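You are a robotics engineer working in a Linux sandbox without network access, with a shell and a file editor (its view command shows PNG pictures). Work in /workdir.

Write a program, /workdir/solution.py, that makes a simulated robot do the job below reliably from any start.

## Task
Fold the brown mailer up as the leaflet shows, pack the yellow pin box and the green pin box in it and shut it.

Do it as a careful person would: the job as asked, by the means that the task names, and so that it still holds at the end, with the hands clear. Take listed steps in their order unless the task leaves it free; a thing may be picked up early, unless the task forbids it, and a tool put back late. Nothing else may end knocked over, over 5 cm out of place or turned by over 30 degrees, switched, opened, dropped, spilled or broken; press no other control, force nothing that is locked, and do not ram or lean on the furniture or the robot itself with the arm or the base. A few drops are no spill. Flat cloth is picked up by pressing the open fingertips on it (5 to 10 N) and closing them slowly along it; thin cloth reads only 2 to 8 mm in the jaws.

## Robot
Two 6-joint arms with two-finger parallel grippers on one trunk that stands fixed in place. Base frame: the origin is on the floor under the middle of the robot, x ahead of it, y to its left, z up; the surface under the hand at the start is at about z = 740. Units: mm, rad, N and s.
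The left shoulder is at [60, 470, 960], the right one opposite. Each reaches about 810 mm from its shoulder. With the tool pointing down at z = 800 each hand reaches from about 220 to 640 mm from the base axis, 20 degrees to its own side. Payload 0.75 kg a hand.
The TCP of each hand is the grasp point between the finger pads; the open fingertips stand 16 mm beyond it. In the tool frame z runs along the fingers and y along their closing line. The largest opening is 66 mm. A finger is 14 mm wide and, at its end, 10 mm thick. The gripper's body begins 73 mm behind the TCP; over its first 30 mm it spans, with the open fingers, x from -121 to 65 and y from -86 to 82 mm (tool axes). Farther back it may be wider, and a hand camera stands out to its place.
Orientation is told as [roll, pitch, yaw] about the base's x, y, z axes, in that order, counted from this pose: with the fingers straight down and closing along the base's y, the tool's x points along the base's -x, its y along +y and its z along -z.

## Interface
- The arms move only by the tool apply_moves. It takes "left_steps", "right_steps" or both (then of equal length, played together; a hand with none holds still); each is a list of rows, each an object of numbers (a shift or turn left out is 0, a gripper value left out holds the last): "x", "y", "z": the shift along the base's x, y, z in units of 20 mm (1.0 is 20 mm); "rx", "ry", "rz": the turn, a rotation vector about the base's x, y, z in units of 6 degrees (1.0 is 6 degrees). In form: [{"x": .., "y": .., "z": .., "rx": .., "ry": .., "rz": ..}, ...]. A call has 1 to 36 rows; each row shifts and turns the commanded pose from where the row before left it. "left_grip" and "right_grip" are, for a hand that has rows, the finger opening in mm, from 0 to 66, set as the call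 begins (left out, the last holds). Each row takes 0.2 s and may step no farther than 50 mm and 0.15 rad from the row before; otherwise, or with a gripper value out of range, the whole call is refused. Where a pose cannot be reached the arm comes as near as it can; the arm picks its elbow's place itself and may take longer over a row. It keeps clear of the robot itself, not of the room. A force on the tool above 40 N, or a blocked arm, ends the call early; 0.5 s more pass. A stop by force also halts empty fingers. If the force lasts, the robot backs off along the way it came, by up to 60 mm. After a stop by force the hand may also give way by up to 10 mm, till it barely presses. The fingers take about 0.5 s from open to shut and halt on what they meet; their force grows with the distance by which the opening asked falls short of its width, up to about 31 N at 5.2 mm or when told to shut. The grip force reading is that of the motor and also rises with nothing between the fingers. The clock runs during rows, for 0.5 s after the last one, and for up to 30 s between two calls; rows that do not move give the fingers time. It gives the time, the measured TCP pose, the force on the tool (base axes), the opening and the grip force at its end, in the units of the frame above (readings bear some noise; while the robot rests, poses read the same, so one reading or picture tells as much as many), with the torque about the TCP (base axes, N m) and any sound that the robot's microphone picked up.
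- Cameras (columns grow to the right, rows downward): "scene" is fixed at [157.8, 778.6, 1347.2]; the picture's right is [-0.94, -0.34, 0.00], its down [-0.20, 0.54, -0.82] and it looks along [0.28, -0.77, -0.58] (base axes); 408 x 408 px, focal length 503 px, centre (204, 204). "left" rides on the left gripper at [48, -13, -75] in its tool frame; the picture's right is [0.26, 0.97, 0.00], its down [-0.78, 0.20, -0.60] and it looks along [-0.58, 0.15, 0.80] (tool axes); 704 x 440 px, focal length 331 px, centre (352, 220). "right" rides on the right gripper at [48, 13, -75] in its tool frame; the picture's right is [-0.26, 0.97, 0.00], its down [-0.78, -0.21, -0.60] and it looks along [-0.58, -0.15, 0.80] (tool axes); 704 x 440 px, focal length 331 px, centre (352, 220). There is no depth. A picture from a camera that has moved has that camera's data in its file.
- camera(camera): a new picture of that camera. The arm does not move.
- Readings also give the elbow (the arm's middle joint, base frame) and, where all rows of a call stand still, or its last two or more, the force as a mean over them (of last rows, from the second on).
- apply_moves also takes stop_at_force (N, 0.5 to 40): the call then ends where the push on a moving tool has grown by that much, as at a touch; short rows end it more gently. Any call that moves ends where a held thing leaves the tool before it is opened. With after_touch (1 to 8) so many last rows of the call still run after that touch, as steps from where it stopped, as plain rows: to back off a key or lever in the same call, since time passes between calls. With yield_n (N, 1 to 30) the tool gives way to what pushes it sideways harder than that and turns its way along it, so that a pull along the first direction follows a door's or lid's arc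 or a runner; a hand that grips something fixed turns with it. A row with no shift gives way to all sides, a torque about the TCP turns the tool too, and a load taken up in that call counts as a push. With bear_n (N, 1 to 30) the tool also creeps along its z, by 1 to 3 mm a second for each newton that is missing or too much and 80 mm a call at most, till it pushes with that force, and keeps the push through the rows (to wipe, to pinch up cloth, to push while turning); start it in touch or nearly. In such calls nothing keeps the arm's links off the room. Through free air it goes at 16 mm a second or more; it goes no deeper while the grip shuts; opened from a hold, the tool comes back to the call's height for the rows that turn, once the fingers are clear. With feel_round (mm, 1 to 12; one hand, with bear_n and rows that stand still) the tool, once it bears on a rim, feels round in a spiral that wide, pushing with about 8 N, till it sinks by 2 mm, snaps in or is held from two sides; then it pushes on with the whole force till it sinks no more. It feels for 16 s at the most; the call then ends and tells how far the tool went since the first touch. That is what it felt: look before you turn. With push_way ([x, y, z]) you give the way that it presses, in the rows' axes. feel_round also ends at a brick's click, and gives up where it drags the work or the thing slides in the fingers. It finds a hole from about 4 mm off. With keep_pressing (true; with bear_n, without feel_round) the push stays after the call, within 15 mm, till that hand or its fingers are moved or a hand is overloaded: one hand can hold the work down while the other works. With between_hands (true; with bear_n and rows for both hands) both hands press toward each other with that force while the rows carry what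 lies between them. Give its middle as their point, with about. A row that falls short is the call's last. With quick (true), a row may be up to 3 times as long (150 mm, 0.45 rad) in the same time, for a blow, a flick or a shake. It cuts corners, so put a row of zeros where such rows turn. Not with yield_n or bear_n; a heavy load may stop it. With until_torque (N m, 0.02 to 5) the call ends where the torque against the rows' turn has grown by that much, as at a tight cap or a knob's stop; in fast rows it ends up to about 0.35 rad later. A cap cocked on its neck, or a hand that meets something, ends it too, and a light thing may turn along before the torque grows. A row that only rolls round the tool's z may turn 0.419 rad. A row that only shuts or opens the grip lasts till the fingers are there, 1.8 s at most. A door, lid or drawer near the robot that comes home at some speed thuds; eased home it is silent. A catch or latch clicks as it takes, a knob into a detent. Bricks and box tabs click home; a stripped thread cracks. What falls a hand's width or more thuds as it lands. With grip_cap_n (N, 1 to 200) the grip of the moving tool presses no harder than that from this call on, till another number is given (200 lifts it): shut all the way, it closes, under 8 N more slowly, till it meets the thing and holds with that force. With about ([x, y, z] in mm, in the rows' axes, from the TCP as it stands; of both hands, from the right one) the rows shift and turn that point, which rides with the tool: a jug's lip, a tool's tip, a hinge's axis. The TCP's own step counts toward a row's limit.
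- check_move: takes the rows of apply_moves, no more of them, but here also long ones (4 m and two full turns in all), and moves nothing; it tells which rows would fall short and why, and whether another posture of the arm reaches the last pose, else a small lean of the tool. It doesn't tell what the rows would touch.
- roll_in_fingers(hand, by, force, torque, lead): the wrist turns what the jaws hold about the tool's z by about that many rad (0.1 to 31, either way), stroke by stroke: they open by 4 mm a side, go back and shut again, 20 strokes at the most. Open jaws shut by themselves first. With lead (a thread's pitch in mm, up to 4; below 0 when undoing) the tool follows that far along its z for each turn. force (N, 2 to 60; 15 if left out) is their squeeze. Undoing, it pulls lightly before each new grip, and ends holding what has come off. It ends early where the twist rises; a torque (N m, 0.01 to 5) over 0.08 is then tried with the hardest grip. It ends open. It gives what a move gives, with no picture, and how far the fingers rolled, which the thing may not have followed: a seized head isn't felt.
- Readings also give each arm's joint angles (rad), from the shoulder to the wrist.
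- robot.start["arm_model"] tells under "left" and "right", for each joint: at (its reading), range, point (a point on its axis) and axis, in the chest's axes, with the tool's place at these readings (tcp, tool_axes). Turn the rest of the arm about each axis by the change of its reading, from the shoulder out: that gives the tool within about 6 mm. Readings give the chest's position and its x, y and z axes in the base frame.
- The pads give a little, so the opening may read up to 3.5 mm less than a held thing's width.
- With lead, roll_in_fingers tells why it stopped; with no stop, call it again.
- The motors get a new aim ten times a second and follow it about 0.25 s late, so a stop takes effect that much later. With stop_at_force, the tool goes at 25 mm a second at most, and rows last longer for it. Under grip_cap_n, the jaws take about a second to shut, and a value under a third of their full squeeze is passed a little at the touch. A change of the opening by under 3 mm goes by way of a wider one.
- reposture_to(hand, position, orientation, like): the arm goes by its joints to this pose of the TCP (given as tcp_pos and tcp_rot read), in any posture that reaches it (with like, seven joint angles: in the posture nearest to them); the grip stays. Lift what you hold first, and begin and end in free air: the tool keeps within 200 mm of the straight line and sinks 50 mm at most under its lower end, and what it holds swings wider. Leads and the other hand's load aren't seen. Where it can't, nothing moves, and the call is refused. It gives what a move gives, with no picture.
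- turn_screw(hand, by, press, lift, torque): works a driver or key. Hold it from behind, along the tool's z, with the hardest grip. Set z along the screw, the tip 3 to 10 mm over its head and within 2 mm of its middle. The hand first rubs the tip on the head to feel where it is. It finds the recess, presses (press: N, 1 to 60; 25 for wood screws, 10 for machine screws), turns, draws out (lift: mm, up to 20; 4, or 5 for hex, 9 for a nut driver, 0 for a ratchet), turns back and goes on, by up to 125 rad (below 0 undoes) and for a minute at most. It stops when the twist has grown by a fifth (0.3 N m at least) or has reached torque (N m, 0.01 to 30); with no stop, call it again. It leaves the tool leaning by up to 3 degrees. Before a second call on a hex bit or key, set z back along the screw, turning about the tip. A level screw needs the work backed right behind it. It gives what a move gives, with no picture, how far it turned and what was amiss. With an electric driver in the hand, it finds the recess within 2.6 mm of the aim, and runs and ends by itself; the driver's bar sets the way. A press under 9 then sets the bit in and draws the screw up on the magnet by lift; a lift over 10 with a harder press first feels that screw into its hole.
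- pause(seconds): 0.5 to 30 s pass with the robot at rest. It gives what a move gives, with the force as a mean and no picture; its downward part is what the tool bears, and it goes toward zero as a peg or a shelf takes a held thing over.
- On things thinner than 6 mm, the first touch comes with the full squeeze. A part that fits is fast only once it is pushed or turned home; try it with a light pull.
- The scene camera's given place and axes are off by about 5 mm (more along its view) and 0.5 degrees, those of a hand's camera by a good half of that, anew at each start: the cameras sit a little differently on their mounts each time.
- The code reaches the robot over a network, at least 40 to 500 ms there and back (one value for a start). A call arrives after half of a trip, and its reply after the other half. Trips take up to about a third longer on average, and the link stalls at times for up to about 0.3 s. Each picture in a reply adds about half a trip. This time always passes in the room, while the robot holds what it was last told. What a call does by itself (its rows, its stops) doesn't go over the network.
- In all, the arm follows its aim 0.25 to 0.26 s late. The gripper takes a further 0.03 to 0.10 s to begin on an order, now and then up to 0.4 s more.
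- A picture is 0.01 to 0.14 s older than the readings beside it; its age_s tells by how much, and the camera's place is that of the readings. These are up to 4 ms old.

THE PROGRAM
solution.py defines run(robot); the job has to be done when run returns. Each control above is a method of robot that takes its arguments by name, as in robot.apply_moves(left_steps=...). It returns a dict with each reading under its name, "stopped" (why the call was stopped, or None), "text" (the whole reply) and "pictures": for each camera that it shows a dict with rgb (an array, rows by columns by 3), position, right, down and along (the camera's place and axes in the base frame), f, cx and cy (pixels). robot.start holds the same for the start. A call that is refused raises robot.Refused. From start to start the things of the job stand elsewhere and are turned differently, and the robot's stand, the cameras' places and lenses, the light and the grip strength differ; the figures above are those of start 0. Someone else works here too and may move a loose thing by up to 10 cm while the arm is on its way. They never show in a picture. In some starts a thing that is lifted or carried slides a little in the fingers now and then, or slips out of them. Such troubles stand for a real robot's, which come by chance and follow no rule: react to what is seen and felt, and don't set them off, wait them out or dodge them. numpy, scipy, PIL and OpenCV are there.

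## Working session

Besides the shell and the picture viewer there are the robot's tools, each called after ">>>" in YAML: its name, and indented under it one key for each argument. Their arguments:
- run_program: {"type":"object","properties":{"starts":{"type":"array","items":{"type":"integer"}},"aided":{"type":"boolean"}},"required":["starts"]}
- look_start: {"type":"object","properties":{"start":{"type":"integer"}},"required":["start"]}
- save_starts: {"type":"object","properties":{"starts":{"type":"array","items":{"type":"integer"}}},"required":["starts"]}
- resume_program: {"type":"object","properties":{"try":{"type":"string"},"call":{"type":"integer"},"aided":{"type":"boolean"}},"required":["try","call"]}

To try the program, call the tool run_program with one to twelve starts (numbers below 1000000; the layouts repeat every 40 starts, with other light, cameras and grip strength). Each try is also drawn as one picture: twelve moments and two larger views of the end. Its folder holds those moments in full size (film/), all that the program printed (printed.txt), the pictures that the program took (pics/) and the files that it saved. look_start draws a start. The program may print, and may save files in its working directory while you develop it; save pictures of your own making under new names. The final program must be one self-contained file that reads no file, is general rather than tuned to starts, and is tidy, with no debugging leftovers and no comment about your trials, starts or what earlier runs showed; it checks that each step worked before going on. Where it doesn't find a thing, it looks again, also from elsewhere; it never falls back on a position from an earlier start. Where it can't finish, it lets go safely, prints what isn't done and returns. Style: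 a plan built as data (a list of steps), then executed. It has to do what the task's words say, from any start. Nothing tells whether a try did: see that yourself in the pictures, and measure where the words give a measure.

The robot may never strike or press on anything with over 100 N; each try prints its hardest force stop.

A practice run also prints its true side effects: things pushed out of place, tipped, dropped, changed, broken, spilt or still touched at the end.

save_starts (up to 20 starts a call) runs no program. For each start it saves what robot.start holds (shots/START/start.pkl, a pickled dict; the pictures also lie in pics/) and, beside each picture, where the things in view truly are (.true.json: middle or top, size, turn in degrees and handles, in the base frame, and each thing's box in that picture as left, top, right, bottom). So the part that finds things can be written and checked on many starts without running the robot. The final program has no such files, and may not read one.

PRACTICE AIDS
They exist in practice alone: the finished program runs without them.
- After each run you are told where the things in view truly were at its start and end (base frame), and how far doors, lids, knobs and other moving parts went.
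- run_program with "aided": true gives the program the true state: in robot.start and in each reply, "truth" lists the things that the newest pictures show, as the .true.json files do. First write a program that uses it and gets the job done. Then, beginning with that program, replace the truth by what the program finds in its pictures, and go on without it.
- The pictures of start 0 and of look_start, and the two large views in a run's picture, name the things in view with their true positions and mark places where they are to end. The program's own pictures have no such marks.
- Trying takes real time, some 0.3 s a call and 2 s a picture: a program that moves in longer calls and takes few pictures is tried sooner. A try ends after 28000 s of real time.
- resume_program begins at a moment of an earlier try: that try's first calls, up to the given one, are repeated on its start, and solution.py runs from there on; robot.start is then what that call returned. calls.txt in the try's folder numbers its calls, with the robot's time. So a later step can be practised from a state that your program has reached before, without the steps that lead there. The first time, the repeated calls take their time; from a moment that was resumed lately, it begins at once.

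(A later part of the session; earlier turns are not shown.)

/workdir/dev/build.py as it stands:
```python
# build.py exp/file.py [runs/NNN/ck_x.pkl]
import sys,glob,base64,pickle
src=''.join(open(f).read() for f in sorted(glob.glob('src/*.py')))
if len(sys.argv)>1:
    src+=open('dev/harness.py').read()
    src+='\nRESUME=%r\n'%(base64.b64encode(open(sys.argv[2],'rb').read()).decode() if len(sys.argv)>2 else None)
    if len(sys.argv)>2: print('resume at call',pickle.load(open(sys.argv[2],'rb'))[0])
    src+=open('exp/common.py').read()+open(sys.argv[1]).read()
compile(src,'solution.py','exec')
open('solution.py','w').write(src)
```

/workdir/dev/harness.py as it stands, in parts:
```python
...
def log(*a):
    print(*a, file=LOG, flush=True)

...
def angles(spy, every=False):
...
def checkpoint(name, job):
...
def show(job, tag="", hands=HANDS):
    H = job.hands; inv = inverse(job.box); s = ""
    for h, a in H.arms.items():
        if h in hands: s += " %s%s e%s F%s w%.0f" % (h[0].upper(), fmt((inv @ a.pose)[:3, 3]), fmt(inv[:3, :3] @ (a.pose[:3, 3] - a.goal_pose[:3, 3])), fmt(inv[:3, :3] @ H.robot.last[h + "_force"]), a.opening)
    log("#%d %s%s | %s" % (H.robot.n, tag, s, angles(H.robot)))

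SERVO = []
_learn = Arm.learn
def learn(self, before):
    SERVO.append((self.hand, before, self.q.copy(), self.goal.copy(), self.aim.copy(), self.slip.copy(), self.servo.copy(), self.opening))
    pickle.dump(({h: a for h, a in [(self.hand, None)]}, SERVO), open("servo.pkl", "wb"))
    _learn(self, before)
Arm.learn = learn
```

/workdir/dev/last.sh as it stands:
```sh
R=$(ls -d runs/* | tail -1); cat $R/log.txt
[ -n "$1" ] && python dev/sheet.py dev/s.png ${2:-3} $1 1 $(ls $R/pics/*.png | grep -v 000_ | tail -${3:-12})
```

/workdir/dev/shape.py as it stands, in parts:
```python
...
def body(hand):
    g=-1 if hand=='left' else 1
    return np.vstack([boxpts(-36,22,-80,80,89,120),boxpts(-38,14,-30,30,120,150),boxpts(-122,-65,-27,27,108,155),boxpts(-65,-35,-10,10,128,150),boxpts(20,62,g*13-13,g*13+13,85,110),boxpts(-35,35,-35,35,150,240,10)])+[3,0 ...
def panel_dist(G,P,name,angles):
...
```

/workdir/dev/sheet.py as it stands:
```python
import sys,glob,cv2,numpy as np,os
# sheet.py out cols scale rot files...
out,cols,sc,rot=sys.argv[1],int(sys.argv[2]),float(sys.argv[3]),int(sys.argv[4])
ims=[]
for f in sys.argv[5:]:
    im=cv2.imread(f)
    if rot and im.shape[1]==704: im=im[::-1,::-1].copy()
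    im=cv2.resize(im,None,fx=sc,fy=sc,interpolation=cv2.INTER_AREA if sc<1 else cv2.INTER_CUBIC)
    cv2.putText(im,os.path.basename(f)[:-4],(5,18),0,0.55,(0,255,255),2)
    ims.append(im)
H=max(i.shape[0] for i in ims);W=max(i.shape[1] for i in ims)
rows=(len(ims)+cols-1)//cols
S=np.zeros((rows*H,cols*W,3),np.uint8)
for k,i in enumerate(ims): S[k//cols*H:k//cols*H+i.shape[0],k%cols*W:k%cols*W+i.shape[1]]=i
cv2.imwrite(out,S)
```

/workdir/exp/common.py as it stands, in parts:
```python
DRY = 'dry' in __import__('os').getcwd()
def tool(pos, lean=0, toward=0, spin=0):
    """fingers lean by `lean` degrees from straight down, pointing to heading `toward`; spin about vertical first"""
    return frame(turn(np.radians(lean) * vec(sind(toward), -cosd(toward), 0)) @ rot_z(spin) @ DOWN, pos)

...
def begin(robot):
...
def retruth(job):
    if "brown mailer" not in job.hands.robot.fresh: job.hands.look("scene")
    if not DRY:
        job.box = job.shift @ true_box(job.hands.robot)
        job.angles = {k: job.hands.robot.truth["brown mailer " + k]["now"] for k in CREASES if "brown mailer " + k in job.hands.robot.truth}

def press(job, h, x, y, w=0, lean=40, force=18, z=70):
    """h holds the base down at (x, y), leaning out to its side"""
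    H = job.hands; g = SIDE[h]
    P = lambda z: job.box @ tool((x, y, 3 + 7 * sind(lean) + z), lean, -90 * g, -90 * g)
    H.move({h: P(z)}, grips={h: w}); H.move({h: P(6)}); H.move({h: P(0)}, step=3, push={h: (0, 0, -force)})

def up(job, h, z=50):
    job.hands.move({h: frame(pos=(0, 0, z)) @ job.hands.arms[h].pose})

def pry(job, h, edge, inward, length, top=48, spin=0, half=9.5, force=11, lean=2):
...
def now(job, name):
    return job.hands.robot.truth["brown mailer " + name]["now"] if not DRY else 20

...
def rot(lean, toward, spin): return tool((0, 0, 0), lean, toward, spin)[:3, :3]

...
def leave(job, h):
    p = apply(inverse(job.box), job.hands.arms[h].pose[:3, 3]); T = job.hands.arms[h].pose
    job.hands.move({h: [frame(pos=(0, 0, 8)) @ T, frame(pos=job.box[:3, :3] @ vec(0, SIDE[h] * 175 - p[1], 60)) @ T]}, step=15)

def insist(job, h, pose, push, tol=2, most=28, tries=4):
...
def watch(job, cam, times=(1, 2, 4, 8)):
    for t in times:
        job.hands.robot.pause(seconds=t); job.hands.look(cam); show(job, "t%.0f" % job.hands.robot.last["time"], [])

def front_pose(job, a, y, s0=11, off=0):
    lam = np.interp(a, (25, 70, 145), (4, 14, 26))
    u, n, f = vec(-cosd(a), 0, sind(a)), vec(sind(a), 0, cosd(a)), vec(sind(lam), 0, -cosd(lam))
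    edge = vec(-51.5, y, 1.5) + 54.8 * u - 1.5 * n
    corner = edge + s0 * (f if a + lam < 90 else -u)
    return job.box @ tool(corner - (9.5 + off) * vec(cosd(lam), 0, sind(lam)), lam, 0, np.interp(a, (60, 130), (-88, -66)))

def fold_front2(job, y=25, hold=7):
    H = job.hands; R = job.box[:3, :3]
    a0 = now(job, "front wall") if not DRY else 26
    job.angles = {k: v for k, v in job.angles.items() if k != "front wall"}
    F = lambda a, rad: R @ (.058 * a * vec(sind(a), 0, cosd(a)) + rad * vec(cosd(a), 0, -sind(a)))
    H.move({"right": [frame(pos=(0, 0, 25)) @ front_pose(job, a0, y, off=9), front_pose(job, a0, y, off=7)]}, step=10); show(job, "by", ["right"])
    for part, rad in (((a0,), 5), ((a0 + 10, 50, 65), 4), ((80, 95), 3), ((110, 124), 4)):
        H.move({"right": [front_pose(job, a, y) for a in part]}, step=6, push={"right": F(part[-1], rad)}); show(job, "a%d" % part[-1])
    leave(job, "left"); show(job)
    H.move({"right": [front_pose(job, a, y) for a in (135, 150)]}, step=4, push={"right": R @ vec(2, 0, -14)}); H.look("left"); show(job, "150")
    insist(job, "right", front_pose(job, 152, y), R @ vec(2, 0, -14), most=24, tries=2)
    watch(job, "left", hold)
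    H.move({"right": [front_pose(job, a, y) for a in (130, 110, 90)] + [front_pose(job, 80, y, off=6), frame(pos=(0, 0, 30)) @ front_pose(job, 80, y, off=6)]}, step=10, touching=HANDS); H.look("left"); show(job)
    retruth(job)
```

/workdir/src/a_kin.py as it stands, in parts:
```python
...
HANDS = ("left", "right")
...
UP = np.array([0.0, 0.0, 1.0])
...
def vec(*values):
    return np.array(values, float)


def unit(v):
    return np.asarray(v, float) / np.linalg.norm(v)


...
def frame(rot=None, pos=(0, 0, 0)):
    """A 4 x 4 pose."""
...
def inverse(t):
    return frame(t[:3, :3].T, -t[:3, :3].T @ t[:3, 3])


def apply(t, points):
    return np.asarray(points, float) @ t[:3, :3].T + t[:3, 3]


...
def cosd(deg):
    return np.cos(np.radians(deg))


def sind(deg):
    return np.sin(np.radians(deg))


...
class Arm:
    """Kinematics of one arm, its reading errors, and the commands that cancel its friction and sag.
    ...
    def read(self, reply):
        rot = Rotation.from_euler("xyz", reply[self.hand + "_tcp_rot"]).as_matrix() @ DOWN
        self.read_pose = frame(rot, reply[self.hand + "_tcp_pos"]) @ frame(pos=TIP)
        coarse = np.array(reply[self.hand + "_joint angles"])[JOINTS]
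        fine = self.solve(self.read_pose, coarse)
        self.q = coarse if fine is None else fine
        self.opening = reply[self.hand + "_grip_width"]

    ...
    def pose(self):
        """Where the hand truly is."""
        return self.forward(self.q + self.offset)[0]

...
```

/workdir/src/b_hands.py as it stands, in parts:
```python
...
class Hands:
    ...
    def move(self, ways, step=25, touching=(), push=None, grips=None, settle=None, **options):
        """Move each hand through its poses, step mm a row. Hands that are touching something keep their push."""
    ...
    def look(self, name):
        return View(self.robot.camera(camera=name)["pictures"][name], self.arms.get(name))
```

>>> resume_program:
  try: "runs/035_start38"
  call: 97
  aided: true

```text
start 38: the program ran to its end; ended at 268 s after 49 calls; force stops 0; side effects: pin mailer is still touched; picture: runs/038_start38/film.png
truly, at the start (base frame, mm): brown mailer middle [343.0, 13.0, 741.0], turned -92.0 degrees; yellow pin box middle [388.0, 283.0, 748.0], turned -130.0 degrees; brown mailer inside top [347.0, 12.0, 743.0], turned -92.0 degrees; green pin box middle [416.0, -288.0, 748.0], turned 139.0 degrees; brown mailer left outer wall middle [347.0, 133.0, 741.0], turned to -0.0 degrees (shut 90.0, open 0.0); brown mailer left wall top middle [348.0, 164.0, 741.0], turned to -0.0 degrees (shut 90.0, open 0.0); brown mailer left front ear middle [269.0, 127.0, 741.0], turned to -0.0 degrees (shut 90.0, open 0.0); brown mailer left inner wall middle [349.0, 194.0, 741.0], turned to -0.0 degrees (shut 90.0, open 0.0); brown mailer left back ear middle [424.0, 123.0, 741.0], turned to 0.0 degrees (shut 90.0, open 0.0); brown mailer front wall middle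 [265.0, 15.0, 741.0], turned to 0.0 degrees (shut 90.0, open 0.0); brown mailer back wall middle [423.0, 10.0, 741.0], turned to -0.0 degrees (shut 90.0, open 0.0); brown mailer left lid wing middle [503.0, 110.0, 741.0], turned to 0.0 degrees (shut 90.0, open 0.0); brown mailer right wall top middle [339.0, -139.0, 741.0], turned to -0.0 degrees (shut 90.0, open 0.0); brown mailer right outer wall middle [340.0, -108.0, 741.0], turned to -0.0 degrees (shut 90.0, open 0.0); brown mailer right inner wall middle [338.0, -169.0, 741.0], turned to -0.0 degrees (shut 90.0, open 0.0); brown mailer right back ear middle [418.0, -102.0, 741.0], turned to 0.0 degrees (shut 90.0, open 0.0)
truly, at the end (base frame, mm): brown mailer middle [410.0, -12.0, 741.0], turned -88.0 degrees; yellow pin box middle [388.0, 283.0, 748.0], turned -130.0 degrees; brown mailer inside top [414.0, -12.0, 743.0], turned -88.0 degrees; green pin box middle [416.0, -288.0, 748.0], turned 139.0 degrees; brown mailer left outer wall middle [406.0, 109.0, 742.0], turned to 1.0 degrees (shut 90.0, open 0.0); brown mailer left wall top middle [405.0, 140.0, 742.0], turned to 0.1 degrees (shut 90.0, open 0.0); brown mailer left back ear middle [466.0, 102.0, 766.0], turned to -10.8 degrees (shut 90.0, open 0.0); brown mailer front wall middle [332.0, -15.0, 742.0], turned to 0.0 degrees (shut 90.0, open 0.0); brown mailer left front ear middle [329.0, 98.0, 742.0], turned to 1.3 degrees (shut 90.0, open 0.0); brown mailer left inner wall middle [404.0, 170.0, 743.0], turned to 0.0 degrees (shut 90.0, open 0.0); brown mailer back wall middle [467.0, -10.0, 769.0], turned to 80.0 degrees (shut 90.0, open 0.0); brown mailer left lid wing middle [476.0, 92.0, 845.0], turned to 0.3 degrees (shut 90.0, open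 0.0); brown mailer lid middle [480.0, -9.0, 845.0], turned to -0.0 degrees (shut 90.0, open 0.0); brown mailer right front ear middle [337.0, -127.0, 742.0], turned to 0.2 degrees (shut 90.0, open 0.0); brown mailer right outer wall middle [415.0, -133.0, 742.0], turned to 0.0 degrees (shut 90.0, open 0.0); brown mailer tuck flap middle [493.0, -9.0, 917.0], turned to 0.1 degrees (shut 90.0, open 0.0)
truly, parts that move: brown mailer left outer wall turns from 90 (shut) to 0 (open) degrees: -0 at the start, -0 to 3.1 on the way, 1 at the end; brown mailer left wall top turns from 90 (shut) to 0 (open) degrees: -0 at the start, -0 to 0.1 on the way, 0.1 at the end; brown mailer left front ear turns from 90 (shut) to 0 (open) degrees: -0 at the start, -0 to 1.3 on the way, 1.3 at the end; brown mailer left inner wall turns from 90 (shut) to 0 (open) degrees: -0 at the start, -0 to -0 on the way, 0 at the end; brown mailer left back ear turns from 90 (shut) to 0 (open) degrees: 0 at the start, -10.8 to 0 on the way, -10.8 at the end; brown mailer front wall turns from 90 (shut) to 0 (open) degrees: 0 at the start, 0 to 14.9 on the way, 0 at the end; brown mailer back wall turns from 90 (shut) to 0 (open) degrees: -0 at the start, -0 to 80.2 on the way, 80 at the end; brown mailer left lid wing turns from 90 (shut) to 0 (open) degrees: 0 at the start, 0 to 0.3 on the way, 0.3 at the end
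```

```bash
cd /workdir; sh dev/last.sh
```

```text
-90 2 9 10 (-4.7 0.4 0.1) (-1.5 0.2 0.1) (-1.5 0.2 0.0) (-1.2 1.9 1.6) (-1.0 5.3 5.1) (-0.6 6.9 6.9) (-0.4 10.3 9.8) (0.6 13.9 12.2) (2.4 19.4 14.6)  M=(403,-13,746)/-90/3
-90 -5 9 10 (-7.0 0.9 -0.0) (-1.9 0.8 -0.0) (-1.8 0.8 -0.0) (-1.2 4.4 3.3) (-0.8 6.2 5.6) (-0.8 9.7 8.8) (-0.2 11.8 10.4) (0.3 14.7 11.3) (12.4 27.5 -0.0)  M=(403,-13,741)/-90/0
-90 2 14 10 (-4.9 1.2 -0.0) (-0.7 0.7 0.1) (0.2 0.3 -0.0) (1.4 4.7 4.2) (2.0 6.1 6.0) (2.7 9.5 9.2) (3.3 13.2 12.2) (4.4 15.8 13.4) (5.7 18.6 14.9)  M=(408,-13,746)/-88/3
-90 8 9 10 (-5.1 1.1 0.0) (-1.3 1.0 0.1) (-1.3 0.9 0.0) (-0.7 3.6 2.6) (-0.3 10.0 8.8) (-0.0 10.2 9.4) (0.4 12.5 11.0) (1.3 14.7 12.5) (2.0 18.3 13.1)  M=(410,-12,744)/-88/2
```

```bash
cd /workdir; python - <<'EOF'
s=open('exp/common.py').read()
a=s.index("def fold_front2(")
s=s[:a]+'''def fold_front2(job, y=50, hold=7):
    H = job.hands; R = job.box[:3, :3]
    a0 = now(job, "front wall") if not DRY else 26
    job.angles = {k: v for k, v in job.angles.items() if k != "front wall"}
    F = lambda a, rad: R @ (.058 * a * vec(sind(a), 0, cosd(a)) + rad * vec(cosd(a), 0, -sind(a)))
    H.move({"right": frame(pos=(0, 0, 35)) @ front_pose(job, a0, y, off=10)}); H.move({"right": front_pose(job, a0, y, off=7)}, step=10); show(job, "by", ["right"])
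    for part, rad in (((a0,), 5), ((a0 + 10, 50, 65), 4), ((80, 95), 3), ((110, 124), 3), ((135, 148), 3)):
        H.move({"right": [front_pose(job, a, y) for a in part]}, step=6, push={"right": F(part[-1], rad)}); show(job, "a%d" % part[-1])
    insist(job, "right", front_pose(job, 152, y), F(148, 3), most=24, tries=3)
    watch(job, "left", hold)
    H.move({"right": [front_pose(job, a, y) for a in (130, 110, 90)] + [front_pose(job, 80, y, off=6), frame(pos=(0, 0, 30)) @ front_pose(job, 80, y, off=6)]}, step=10, touching=HANDS); H.look("left"); show(job)
    retruth(job)
'''
open('exp/common.py','w').write(s)
EOF
cat > exp/e10.py <<'EOF'
def main(robot):
    job, H = begin(robot)
    retruth(job); up(job, "left", 20); press(job, "left", -25, 52, 36, 45, 22, z=20); retruth(job)
    H.move({"right": [job.box @ tool((-105, -170, 80), 0, 0, -45), job.box @ tool((-115, -25, 45), 0, 0, -90)]})
    pry(job, "right", (-106.3, -25), (1, 0), 54.8, spin=-90, force=9); leave(job, "left"); retruth(job)
    press(job, "left", -5, 150, 60, 38, 22, z=30); retruth(job); checkpoint("pried", job)
    fold_front2(job, hold=(1, 6, 10, 15)); checkpoint("front", job)
EOF
python dev/build.py exp/e10.py runs/035_start38/ck_hold.pkl; python dev/dry.py 38
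```

```text
resume at call 97
dry ok, time 38
```

>>> resume_program:
  try: "runs/035_start38"
  call: 97
  aided: true

```text
start 38: the program ran to its end; ended at 234 s after 19 calls; force stops 1, the hardest at 40 N; side effects: pin mailer left inner is still touched; picture: runs/039_start38/film.png
truly, at the start (base frame, mm): brown mailer middle [343.0, 13.0, 741.0], turned -92.0 degrees; yellow pin box middle [388.0, 283.0, 748.0], turned -130.0 degrees; brown mailer inside top [347.0, 12.0, 743.0], turned -92.0 degrees; green pin box middle [416.0, -288.0, 748.0], turned 139.0 degrees; brown mailer left outer wall middle [347.0, 133.0, 741.0], turned to -0.0 degrees (shut 90.0, open 0.0); brown mailer left wall top middle [348.0, 164.0, 741.0], turned to -0.0 degrees (shut 90.0, open 0.0); brown mailer left front ear middle [269.0, 127.0, 741.0], turned to -0.0 degrees (shut 90.0, open 0.0); brown mailer left inner wall middle [349.0, 194.0, 741.0], turned to -0.0 degrees (shut 90.0, open 0.0); brown mailer left back ear middle [424.0, 123.0, 741.0], turned to 0.0 degrees (shut 90.0, open 0.0); brown mailer front wall middle [265.0, 15.0, 741.0], turned to 0.0 degrees (shut 90.0, open 0.0); brown mailer back wall middle [423.0, 10.0, 741.0], turned to -0.0 degrees (shut 90.0, open 0.0); brown mailer left lid wing middle [503.0, 110.0, 741.0], turned to 0.0 degrees (shut 90.0, open 0.0); brown mailer right wall top middle [339.0, -139.0, 741.0], turned to -0.0 degrees (shut 90.0, open 0.0); brown mailer right outer wall middle [340.0, -108.0, 741.0], turned to -0.0 degrees (shut 90.0, open 0.0); brown mailer right inner wall middle [338.0, -169.0, 741.0], turned to -0.0 degrees (shut 90.0, open 0.0); brown mailer right back ear middle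 [418.0, -102.0, 741.0], turned to 0.0 degrees (shut 90.0, open 0.0)
truly, at the end (base frame, mm): brown mailer middle [412.0, -31.0, 742.0], turned -87.0 degrees; yellow pin box middle [388.0, 283.0, 748.0], turned -130.0 degrees; brown mailer inside top [416.0, -31.0, 743.0], turned -87.0 degrees; green pin box middle [416.0, -289.0, 748.0], turned 139.0 degrees; brown mailer left wall top middle [403.0, 120.0, 742.0], turned to -0.4 degrees (shut 90.0, open 0.0); brown mailer left inner wall middle [401.0, 150.0, 742.0], turned to 0.4 degrees (shut 90.0, open 0.0); brown mailer left outer wall middle [405.0, 89.0, 742.0], turned to 0.0 degrees (shut 90.0, open 0.0); brown mailer front wall middle [333.0, -36.0, 742.0], turned to 0.5 degrees (shut 90.0, open 0.0); brown mailer left front ear middle [328.0, 76.0, 742.0], turned to 0.6 degrees (shut 90.0, open 0.0); brown mailer left back ear middle [465.0, 84.0, 766.0], turned to -10.8 degrees (shut 90.0, open 0.0); brown mailer left lid wing middle [476.0, 74.0, 845.0], turned to 0.5 degrees (shut 90.0, open 0.0); brown mailer back wall middle [468.0, -28.0, 769.0], turned to 79.6 degrees (shut 90.0, open 0.0); brown mailer right front ear middle [341.0, -148.0, 742.0], turned to 0.4 degrees (shut 90.0, open 0.0); brown mailer lid middle [482.0, -27.0, 845.0], turned to -0.0 degrees (shut 90.0, open 0.0); brown mailer right outer wall middle [419.0, -152.0, 742.0], turned to 0.1 degrees (shut 90.0, open 0.0); brown mailer tuck flap middle [495.0, -27.0, 917.0], turned to 0.1 degrees (shut 90.0, open 0.0)
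truly, parts that move: brown mailer left outer wall turns from 90 (shut) to 0 (open) degrees: -0 at the start, -0 to 0.5 on the way, 0 at the end; brown mailer left wall top turns from 90 (shut) to 0 (open) degrees: -0 at the start, -0.8 to 0.1 on the way, -0.4 at the end; brown mailer left front ear turns from 90 (shut) to 0 (open) degrees: -0 at the start, -0 to 0.6 on the way, 0.6 at the end; brown mailer left inner wall turns from 90 (shut) to 0 (open) degrees: -0 at the start, -0 to 1 on the way, 0.4 at the end; brown mailer left back ear turns from 90 (shut) to 0 (open) degrees: 0 at the start, -10.8 to 0 on the way, -10.8 at the end; brown mailer front wall turns from 90 (shut) to 0 (open) degrees: 0 at the start, 0 to 0.5 on the way, 0.5 at the end; brown mailer back wall turns from 90 (shut) to 0 (open) degrees: -0 at the start, -0 to 80.5 on the way, 79.6 at the end; brown mailer left lid wing turns from 90 (shut) to 0 (open) degrees: 0 at the start, 0 to 0.5 on the way, 0.5 at the end
TROUBLE a move was stopped: stopped in row 3 (right hand): the force on the tool passed its limit at 40 N (the readings are from after the stop); the commanded pose is now the measured one fold_front2(job, hold=(1, 6, 10, 15)); checkpoint("front", job)
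```

```bash
cd /workdir; sh dev/last.sh
```

```text
#107 edge d-0.7 -0.7 floor -0.2 -0.3 R(-116,-25,-0) e(-1,0,1) F(-1,11,14) w0 | B=80 lbe=-11 ?rbe=-11 ?rw=4 M=(396,-34,741)/-90/0
#108 pry R(-88,-25,46) e(9,0,6) F(-2,-4,-8) w0 | B=80 lbe=-11 ?rbe=-11 ?rw=4 M=(398,-34,741)/-90/0
#109 pried R(-94,-25,73) e(2,0,2) F(-1,-2,-9) w0 | B=80 lbe=-11 ?rbe=-11 rw=3 M=(398,-34,741)/-90/0
== checkpoint pried call 113 time 229.2
#115 by R(-121,49,1) e(1,-1,13) F(-8,-18,22) w0 | B=80 lbe=-11 ?rbe=-11 ?rw=3 M=(399,-35,742)/-90/0
TROUBLE a move was stopped: stopped in row 3 (right hand): the force on the tool passed its limit at 40 N (the readings are from after the stop); the commanded pose is now the measured one
```

```bash
cd /workdir; sed -i 's/boxpts(-36,22,-80,80,89,120)/boxpts(-36,22,-86,86,89,120)/' dev/shape.py; cat > exp/e9.py <<'EOF'
def trial(job, h, edge, inward, length, name, mode, force=11, lean=2, down=10, spin=-90, half=9.5):
    H = job.hands; inward = vec(*inward, 0); edge = vec(*edge, 0); arm = H.arms[h]
    toward = np.degrees(np.arctan2(-inward[1], -inward[0]))
    P = lambda d, z: job.box @ tool(edge + inward * (d - half) + UP * z, lean, toward, spin)
    def where():
        p = apply(inverse(job.box), H.arms[h].pose[:3, 3]); return (p - edge) @ inward + half, p[2]
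    out = []
    def note():
        p = apply(inverse(job.box), H.arms[h].pose[:3, 3]); r = unit((arm.pose[:3, 3] - arm.points[0]) * [1, 1, 0]); f = vec(*H.robot.last[h + "_force"])
        out.append("(%.1f %.1f %.1f t%.0f r%.0f a%.0f)" % (where()[0], (p - edge) @ np.cross(UP, inward), p[2], f @ np.cross(UP, r), f @ r, now(job, name)))
    F = job.box[:3, :3] @ inward * force
    H.move({h: P(-8, 30)}, grips={h: 0}); H.move({h: P(-7, 4)}, step=12)
    H.move({h: P(-6, -1.5)}, step=2, push={h: -3 * UP})
    H.move({h: P(0, where()[1] - .5)}, step=2, push={h: F * .7 - down / 2 * UP}); d0, z0 = where()
    H.move({h: P(d0 + .7, z0 - .7)}, step=2, push={h: F - down * UP}); note()
    d, floor = where()
    arc = lambda a: P(d + length * (1 - cosd(a)) + min(a, 6) / 6, floor + length * sind(a))
    if mode == "fast":
        H.move({h: [arc(a) for a in (2, 4, 7)]}, step=6, push={h: F}); note()
    if mode == "slow":
        H.move({h: arc(1)}, step=6, push={h: F - 3 * UP}); note()
        H.move({h: [arc(a) for a in (2, 3, 4, 5, 6, 7)]}, step=6, push={h: F}, touching=[h]); note()
    H.move({h: [arc(a) for a in (11, 16, 22)]}, step=6, push={h: F}, touching=[h]); note()
    log(mode, force, down, lean, " ".join(out), angles(H.robot)[-22:])
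    H.move({h: [P(-8, 26), P(-8, 40)]}, step=10)
    if now(job, name) > 1.5:
        H.move({h: P(20, 40)}); H.move({h: P(20, 3)}, step=5, push={h: -4 * UP}); H.move({h: P(20, 40)})
    retruth(job)

def main(robot):
    job, H = begin(robot)
    retruth(job); up(job, "left", 20); press(job, "left", -36, 56, 36, 45, 24, z=20); retruth(job); show(job); checkpoint("hold", job)
    H.move({"right": [job.box @ tool((-105, -170, 80), 0, 0, -45), job.box @ tool((-115, -25, 45), 0, 0, -90)]})
    for mode, force, down in (("fast", 9, 10), ("slow", 9, 10), ("fast", 9, 3), ("slow", 9, 3), ("fast", 13, 10), ("slow", 13, 3), ("fast", 9, 10), ("slow", 6, 3)):
        trial(job, "right", (-106.3, -25), (1, 0), 54.8, "front wall", mode, force, down=down)
EOF
python dev/build.py exp/e9.py runs/035_start38/ck_hold.pkl; python dev/dry.py 38
```

```text
resume at call 97
dry ok, time 130
```

>>> resume_program:
  try: "runs/035_start38"
  call: 97
  aided: true

```text
start 38: the program ran to its end; ended at 304 s after 73 calls; force stops 0; side effects: pin mailer is still touched; pin mailer front is still touched; picture: runs/040_start38/film.png
truly, at the start (base frame, mm): brown mailer middle [343.0, 13.0, 741.0], turned -92.0 degrees; yellow pin box middle [388.0, 283.0, 748.0], turned -130.0 degrees; brown mailer inside top [347.0, 12.0, 743.0], turned -92.0 degrees; green pin box middle [416.0, -288.0, 748.0], turned 139.0 degrees; brown mailer left outer wall middle [347.0, 133.0, 741.0], turned to -0.0 degrees (shut 90.0, open 0.0); brown mailer left wall top middle [348.0, 164.0, 741.0], turned to -0.0 degrees (shut 90.0, open 0.0); brown mailer left front ear middle [269.0, 127.0, 741.0], turned to -0.0 degrees (shut 90.0, open 0.0); brown mailer left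 inner wall middle [349.0, 194.0, 741.0], turned to -0.0 degrees (shut 90.0, open 0.0); brown mailer left back ear middle [424.0, 123.0, 741.0], turned to 0.0 degrees (shut 90.0, open 0.0); brown mailer front wall middle [265.0, 15.0, 741.0], turned to 0.0 degrees (shut 90.0, open 0.0); brown mailer back wall middle [423.0, 10.0, 741.0], turned to -0.0 degrees (shut 90.0, open 0.0); brown mailer left lid wing middle [503.0, 110.0, 741.0], turned to 0.0 degrees (shut 90.0, open 0.0); brown mailer right wall top middle [339.0, -139.0, 741.0], turned to -0.0 degrees (shut 90.0, open 0.0); brown mailer right outer wall middle [340.0, -108.0, 741.0], turned to -0.0 degrees (shut 90.0, open 0.0); brown mailer right inner wall middle [338.0, -169.0, 741.0], turned to -0.0 degrees (shut 90.0, open 0.0); brown mailer right back ear middle [418.0, -102.0, 741.0], turned to 0.0 degrees (shut 90.0, open 0.0)
truly, at the end (base frame, mm): brown mailer middle [414.0, -13.0, 741.0], turned -85.0 degrees; yellow pin box middle [388.0, 283.0, 748.0], turned -130.0 degrees; brown mailer inside top [418.0, -13.0, 743.0], turned -85.0 degrees; green pin box middle [416.0, -288.0, 748.0], turned 139.0 degrees; brown mailer left front ear middle [327.0, 92.0, 742.0], turned to 0.6 degrees (shut 90.0, open 0.0); brown mailer left outer wall middle [403.0, 107.0, 742.0], turned to 0.3 degrees (shut 90.0, open 0.0); brown mailer front wall middle [336.0, -20.0, 742.0], turned to 0.1 degrees (shut 90.0, open 0.0); brown mailer left wall top middle [401.0, 138.0, 742.0], turned to 0.1 degrees (shut 90.0, open 0.0); brown mailer left back ear middle [464.0, 103.0, 766.0], turned to -10.7 degrees (shut 90.0, open 0.0); brown mailer back wall middle [470.0, -8.0, 769.0], turned to 80.1 degrees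 (shut 90.0, open 0.0); brown mailer right front ear middle [347.0, -132.0, 742.0], turned to 0.0 degrees (shut 90.0, open 0.0); brown mailer left inner wall middle [398.0, 168.0, 742.0], turned to 0.0 degrees (shut 90.0, open 0.0); brown mailer left lid wing middle [474.0, 94.0, 845.0], turned to 0.3 degrees (shut 90.0, open 0.0); brown mailer lid middle [483.0, -7.0, 845.0], turned to -0.0 degrees (shut 90.0, open 0.0); brown mailer right outer wall middle [425.0, -134.0, 742.0], turned to 0.1 degrees (shut 90.0, open 0.0); brown mailer right wall top middle [428.0, -165.0, 742.0], turned to 0.6 degrees (shut 90.0, open 0.0)
truly, parts that move: brown mailer left outer wall turns from 90 (shut) to 0 (open) degrees: -0 at the start, -0 to 0.4 on the way, 0.3 at the end; brown mailer left wall top turns from 90 (shut) to 0 (open) degrees: -0 at the start, -0 to 0.1 on the way, 0.1 at the end; brown mailer left front ear turns from 90 (shut) to 0 (open) degrees: -0 at the start, -0 to 0.6 on the way, 0.6 at the end; brown mailer left inner wall turns from 90 (shut) to 0 (open) degrees: -0 at the start, -0 to -0 on the way, 0 at the end; brown mailer left back ear turns from 90 (shut) to 0 (open) degrees: 0 at the start, -10.8 to 0 on the way, -10.7 at the end; brown mailer front wall turns from 90 (shut) to 0 (open) degrees: 0 at the start, 0 to 6.2 on the way, 0.1 at the end; brown mailer back wall turns from 90 (shut) to 0 (open) degrees: -0 at the start, -0 to 80.2 on the way, 80.1 at the end; brown mailer left lid wing turns from 90 (shut) to 0 (open) degrees: 0 at the start, 0 to 0.3 on the way, 0.3 at the end
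```

```bash
cd /workdir; sh dev/last.sh
```

```text
#101  L(-36,57,8) e(1,-1,0) F(-13,13,27) w36 R(-4,-209,89) e(0,-1,-1) F(5,4,-6) w0 | B=80 lbe=-11 ?rbe=-11 rw=4 M=(402,-15,741)/-90/0
== checkpoint hold call 101 time 208.8
fast 9 10 2 (-1.3 1.6 -0.5 t6 r12 a0) (1.0 -1.0 3.5 t4 r-8 a4) (13.9 1.7 25.5 t1 r-3 a0)  M=(405,-16,741)/-89/0
slow 9 10 2 (-1.3 -0.3 -0.1 t4 r3 a0) (-1.0 -0.6 0.2 t4 r17 a0) (0.2 -1.1 4.3 t3 r-7 a5) (12.4 0.6 25.4 t1 r-2 a0)  M=(406,-16,741)/-89/0
fast 9 3 2 (-0.7 1.2 -0.3 t5 r8 a0) (0.6 -0.3 4.7 t5 r-5 a5) (13.1 0.1 26.0 t1 r-1 a0)  M=(408,-16,741)/-88/0
slow 9 3 2 (-1.2 -0.0 -0.1 t4 r19 a0) (-1.2 -0.1 0.0 t4 r21 a0) (-0.3 -0.5 4.5 t4 r-3 a4) (10.8 0.2 24.2 t1 r-2 a0)  M=(409,-16,741)/-88/0
fast 13 10 2 (-1.0 -0.8 -0.4 t5 r-11 a0) (0.3 -1.2 3.4 t3 r-14 a4) (14.4 1.9 25.4 t0 r-2 a0)  M=(411,-14,741)/-86/0
slow 13 3 2 (-0.5 0.4 0.4 t5 r16 a0) (-0.1 0.3 3.7 t4 r-13 a3) (1.2 -0.2 6.4 t4 r-4 a6) (15.2 0.0 28.0 t0 r-3 a0)  M=(413,-14,741)/-86/0
fast 9 10 2 (-1.3 1.2 -0.1 t4 r2 a0) (-0.4 0.9 3.3 t3 r-4 a4) (11.6 1.9 25.0 t-0 r-3 a0)  M=(414,-14,741)/-85/0
slow 6 3 2 (-1.1 1.2 -0.2 t3 r9 a0) (-1.1 1.1 -0.1 t4 r-0 a0) (-0.9 0.8 3.2 t4 r-2 a3) (10.6 1.1 23.8 t-1 r-3 a0)  M=(414,-13,741)/-85/0
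```

```bash
cd /workdir; cat dev/stiff.py; python - <<'EOF'
s=open('dev/harness.py').read()
a=s.index("SERVO = []")
s=s[:a]+'''SERVO = []
_read = Arm.read
def read(self, reply):
    _read(self, reply)
    if hasattr(self, "servo"):
        SERVO.append(dict(hand=self.hand, q=self.q.copy(), goal=self.goal.copy(), aim=self.aim.copy(), slip=self.slip.copy(), servo=self.servo.copy(), push=self.push.copy(),
                          wrench=np.r_[reply[self.hand + "_force"], reply[self.hand + "_ft_torque"]], time=reply["time"], stopped=reply.get("stopped")))
        pickle.dump(SERVO, open("servo.pkl", "wb"))
Arm.read = read
'''
open('dev/harness.py','w').write(s)
EOF
cat > exp/e11.py <<'EOF'
def main(robot):
    job, H = begin(robot)
    retruth(job); h = "right"
    for pos, R in (((-140, -120, 0), rot(0, 0, 0)), ((-120, -60, 0), rot(40, 60, 60)), ((60, -235, 0), rot(0, 0, 40))):
        P = lambda z: job.box @ frame(R, pos + z * UP)
        H.move({h: P(80)}, grips={h: 0}); H.move({h: P(14)}); H.move({h: P(0)}, step=3, push={h: -8 * UP}); T = H.arms[h].pose
        for F in ((0, 0, -15), (12, 0, -15), (-12, 0, -15), (0, 0, -15), (0, 8, -15), (0, -8, -15), (0, 0, -5)):
            H.move({h: T}, push={h: F}, touching=[h]); show(job, str(F), [h])
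        H.move({h: P(80)})
EOF
python dev/build.py exp/e11.py runs/040_start38/ck_hold.pkl; python dev/dry.py 38
```

```text
import sys,pickle
exec(''.join(open('src/'+f).read() for f in('a_kin.py',)))
np.set_printoptions(precision=2,suppress=True,linewidth=200)
for run in ('008_start11','008_start38','009_start38'):
  try: st,log=pickle.load(open(f'runs/{run}/out.pkl','rb'))
  except Exception as e: print(run,e);continue
  for h in HANDS:
    a=Arm(st,h);D=[];T=[];Q=[]
    for Q_,r in log:
        a.read(r);_,J,_=a.forward(a.q);pose=a.forward(a.q)[0]
        F=np.array(r[h+'_force']);M=np.array(r[h+'_ft_torque'])+np.cross(-pose[:3,:3]@TIP/1000,F)
        T.append(J[:3].T@F/1000+J[3:].T@M);D.append(Q_[h][-1]-a.q)
    D=np.array(D);T=np.array(T);n=len(D)//8*8
    D=D[:n].reshape(-1,8,6);T=T[:n].reshape(-1,8,6);D=D-D.mean(1,keepdims=True);Tm=T;T=T-T.mean(1,keepdims=True)
    print(run,h,'K',-(D*T).sum((0,1))/(D*D).sum((0,1)),'corr',-(D*T).sum((0,1))/np.sqrt((D*D).sum((0,1))*(T*T).sum((0,1))),'fric',np.percentile(abs(T),80,axis=(0,1)),'mean',Tm.mean((0,1)))
resume at call 101
TROUBLE the right hand cannot reach a place that it needs H.move({h: P(80)}, grips={h: 0}); H.move({h: P(14)}); H.move({h: P(0)}, step=3, 
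dry ok, time 13
```

```bash
cd /workdir; python dev/stiff.py; sed -i 's/((-120, -60, 0), rot(40, 60, 60)), ((60, -235, 0), rot(0, 0, 40)))/((-125, -60, 0), rot(20, 90, 0)), ((110, -180, 0), rot(30, 90, 0)))/; s/P(80)/P(110)/g' exp/e11.py; python dev/build.py exp/e11.py runs/040_start38/ck_hold.pkl; python dev/dry.py 38
```

```text
008_start11 [Errno 2] No such file or directory: 'runs/008_start11/out.pkl'
008_start38 [Errno 2] No such file or directory: 'runs/008_start38/out.pkl'
009_start38 left K [ 41.98  79.56 402.34   1.62   7.62  -0.59] corr [ 0.14  0.69  0.86  0.03  0.02 -0.05] fric [0.91 2.2  3.84 0.47 1.99 0.1 ] mean [-0.07  0.55  0.05 -0.02 -0.14 -0.01]
009_start38 right K [  3.4   72.77 385.42  -9.34  49.03   0.31] corr [ 0.01  0.63  0.89 -0.15  0.16  0.03] fric [0.96 2.39 4.14 0.49 2.12 0.1 ] mean [-0.06  0.6   0.01 -0.03 -0.2  -0.  ]
resume at call 101
dry ok, time 40
```

>>> resume_program:
  try: "runs/040_start38"
  call: 101
  aided: true

```text
start 38: the program ran to its end; ended at 252 s after 33 calls; force stops 0; side effects: pin mailer is still touched; pin mailer front is still touched; picture: runs/041_start38/film.png
truly, at the start (base frame, mm): brown mailer middle [343.0, 13.0, 741.0], turned -92.0 degrees; yellow pin box middle [388.0, 283.0, 748.0], turned -130.0 degrees; brown mailer inside top [347.0, 12.0, 743.0], turned -92.0 degrees; green pin box middle [416.0, -288.0, 748.0], turned 139.0 degrees; brown mailer left outer wall middle [347.0, 133.0, 741.0], turned to -0.0 degrees (shut 90.0, open 0.0); brown mailer left wall top middle [348.0, 164.0, 741.0], turned to -0.0 degrees (shut 90.0, open 0.0); brown mailer left front ear middle [269.0, 127.0, 741.0], turned to -0.0 degrees (shut 90.0, open 0.0); brown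 mailer left inner wall middle [349.0, 194.0, 741.0], turned to -0.0 degrees (shut 90.0, open 0.0); brown mailer left back ear middle [424.0, 123.0, 741.0], turned to 0.0 degrees (shut 90.0, open 0.0); brown mailer front wall middle [265.0, 15.0, 741.0], turned to 0.0 degrees (shut 90.0, open 0.0); brown mailer back wall middle [423.0, 10.0, 741.0], turned to -0.0 degrees (shut 90.0, open 0.0); brown mailer left lid wing middle [503.0, 110.0, 741.0], turned to 0.0 degrees (shut 90.0, open 0.0); brown mailer right wall top middle [339.0, -139.0, 741.0], turned to -0.0 degrees (shut 90.0, open 0.0); brown mailer right outer wall middle [340.0, -108.0, 741.0], turned to -0.0 degrees (shut 90.0, open 0.0); brown mailer right inner wall middle [338.0, -169.0, 741.0], turned to -0.0 degrees (shut 90.0, open 0.0); brown mailer right back ear middle [418.0, -102.0, 741.0], turned to 0.0 degrees (shut 90.0, open 0.0)
truly, at the end (base frame, mm): brown mailer middle [403.0, -17.0, 741.0], turned -90.0 degrees; yellow pin box middle [388.0, 283.0, 748.0], turned -130.0 degrees; brown mailer inside top [407.0, -17.0, 743.0], turned -90.0 degrees; green pin box middle [416.0, -288.0, 748.0], turned 139.0 degrees; brown mailer left front ear middle [326.0, 95.0, 742.0], turned to 0.6 degrees (shut 90.0, open 0.0); brown mailer left outer wall middle [404.0, 104.0, 742.0], turned to 0.3 degrees (shut 90.0, open 0.0); brown mailer front wall middle [325.0, -17.0, 741.0], turned to 0.0 degrees (shut 90.0, open 0.0); brown mailer left wall top middle [404.0, 135.0, 742.0], turned to 0.1 degrees (shut 90.0, open 0.0); brown mailer right lid wing middle [471.0, -119.0, 846.0], turned to 3.4 degrees (shut 90.0, open 0.0); brown mailer left back ear middle [464.0, 94.0, 766.0], turned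 to -10.8 degrees (shut 90.0, open 0.0); brown mailer back wall middle [460.0, -18.0, 769.0], turned to 80.2 degrees (shut 90.0, open 0.0); brown mailer left inner wall middle [404.0, 165.0, 742.0], turned to 0.0 degrees (shut 90.0, open 0.0); brown mailer right back ear middle [463.0, -129.0, 767.0], turned to -10.8 degrees (shut 90.0, open 0.0); brown mailer left lid wing middle [473.0, 84.0, 845.0], turned to 0.3 degrees (shut 90.0, open 0.0); brown mailer lid middle [473.0, -18.0, 845.0], turned to -0.0 degrees (shut 90.0, open 0.0); brown mailer right inner wall middle [403.0, -199.0, 742.0], turned to -0.0 degrees (shut 90.0, open 0.0)
truly, parts that move: brown mailer left outer wall turns from 90 (shut) to 0 (open) degrees: -0 at the start, -0 to 0.4 on the way, 0.3 at the end; brown mailer left wall top turns from 90 (shut) to 0 (open) degrees: -0 at the start, -0 to 0.1 on the way, 0.1 at the end; brown mailer left front ear turns from 90 (shut) to 0 (open) degrees: -0 at the start, -0 to 0.6 on the way, 0.6 at the end; brown mailer left inner wall turns from 90 (shut) to 0 (open) degrees: -0 at the start, -0 to -0 on the way, 0 at the end; brown mailer left back ear turns from 90 (shut) to 0 (open) degrees: 0 at the start, -10.8 to 0 on the way, -10.8 at the end; brown mailer front wall turns from 90 (shut) to 0 (open) degrees: 0 at the start, 0 to 0.1 on the way, 0 at the end; brown mailer back wall turns from 90 (shut) to 0 (open) degrees: -0 at the start, -0 to 80.2 on the way, 80.2 at the end; brown mailer left lid wing turns from 90 (shut) to 0 (open) degrees: 0 at the start, 0 to 0.3 on the way, 0.3 at the end
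```

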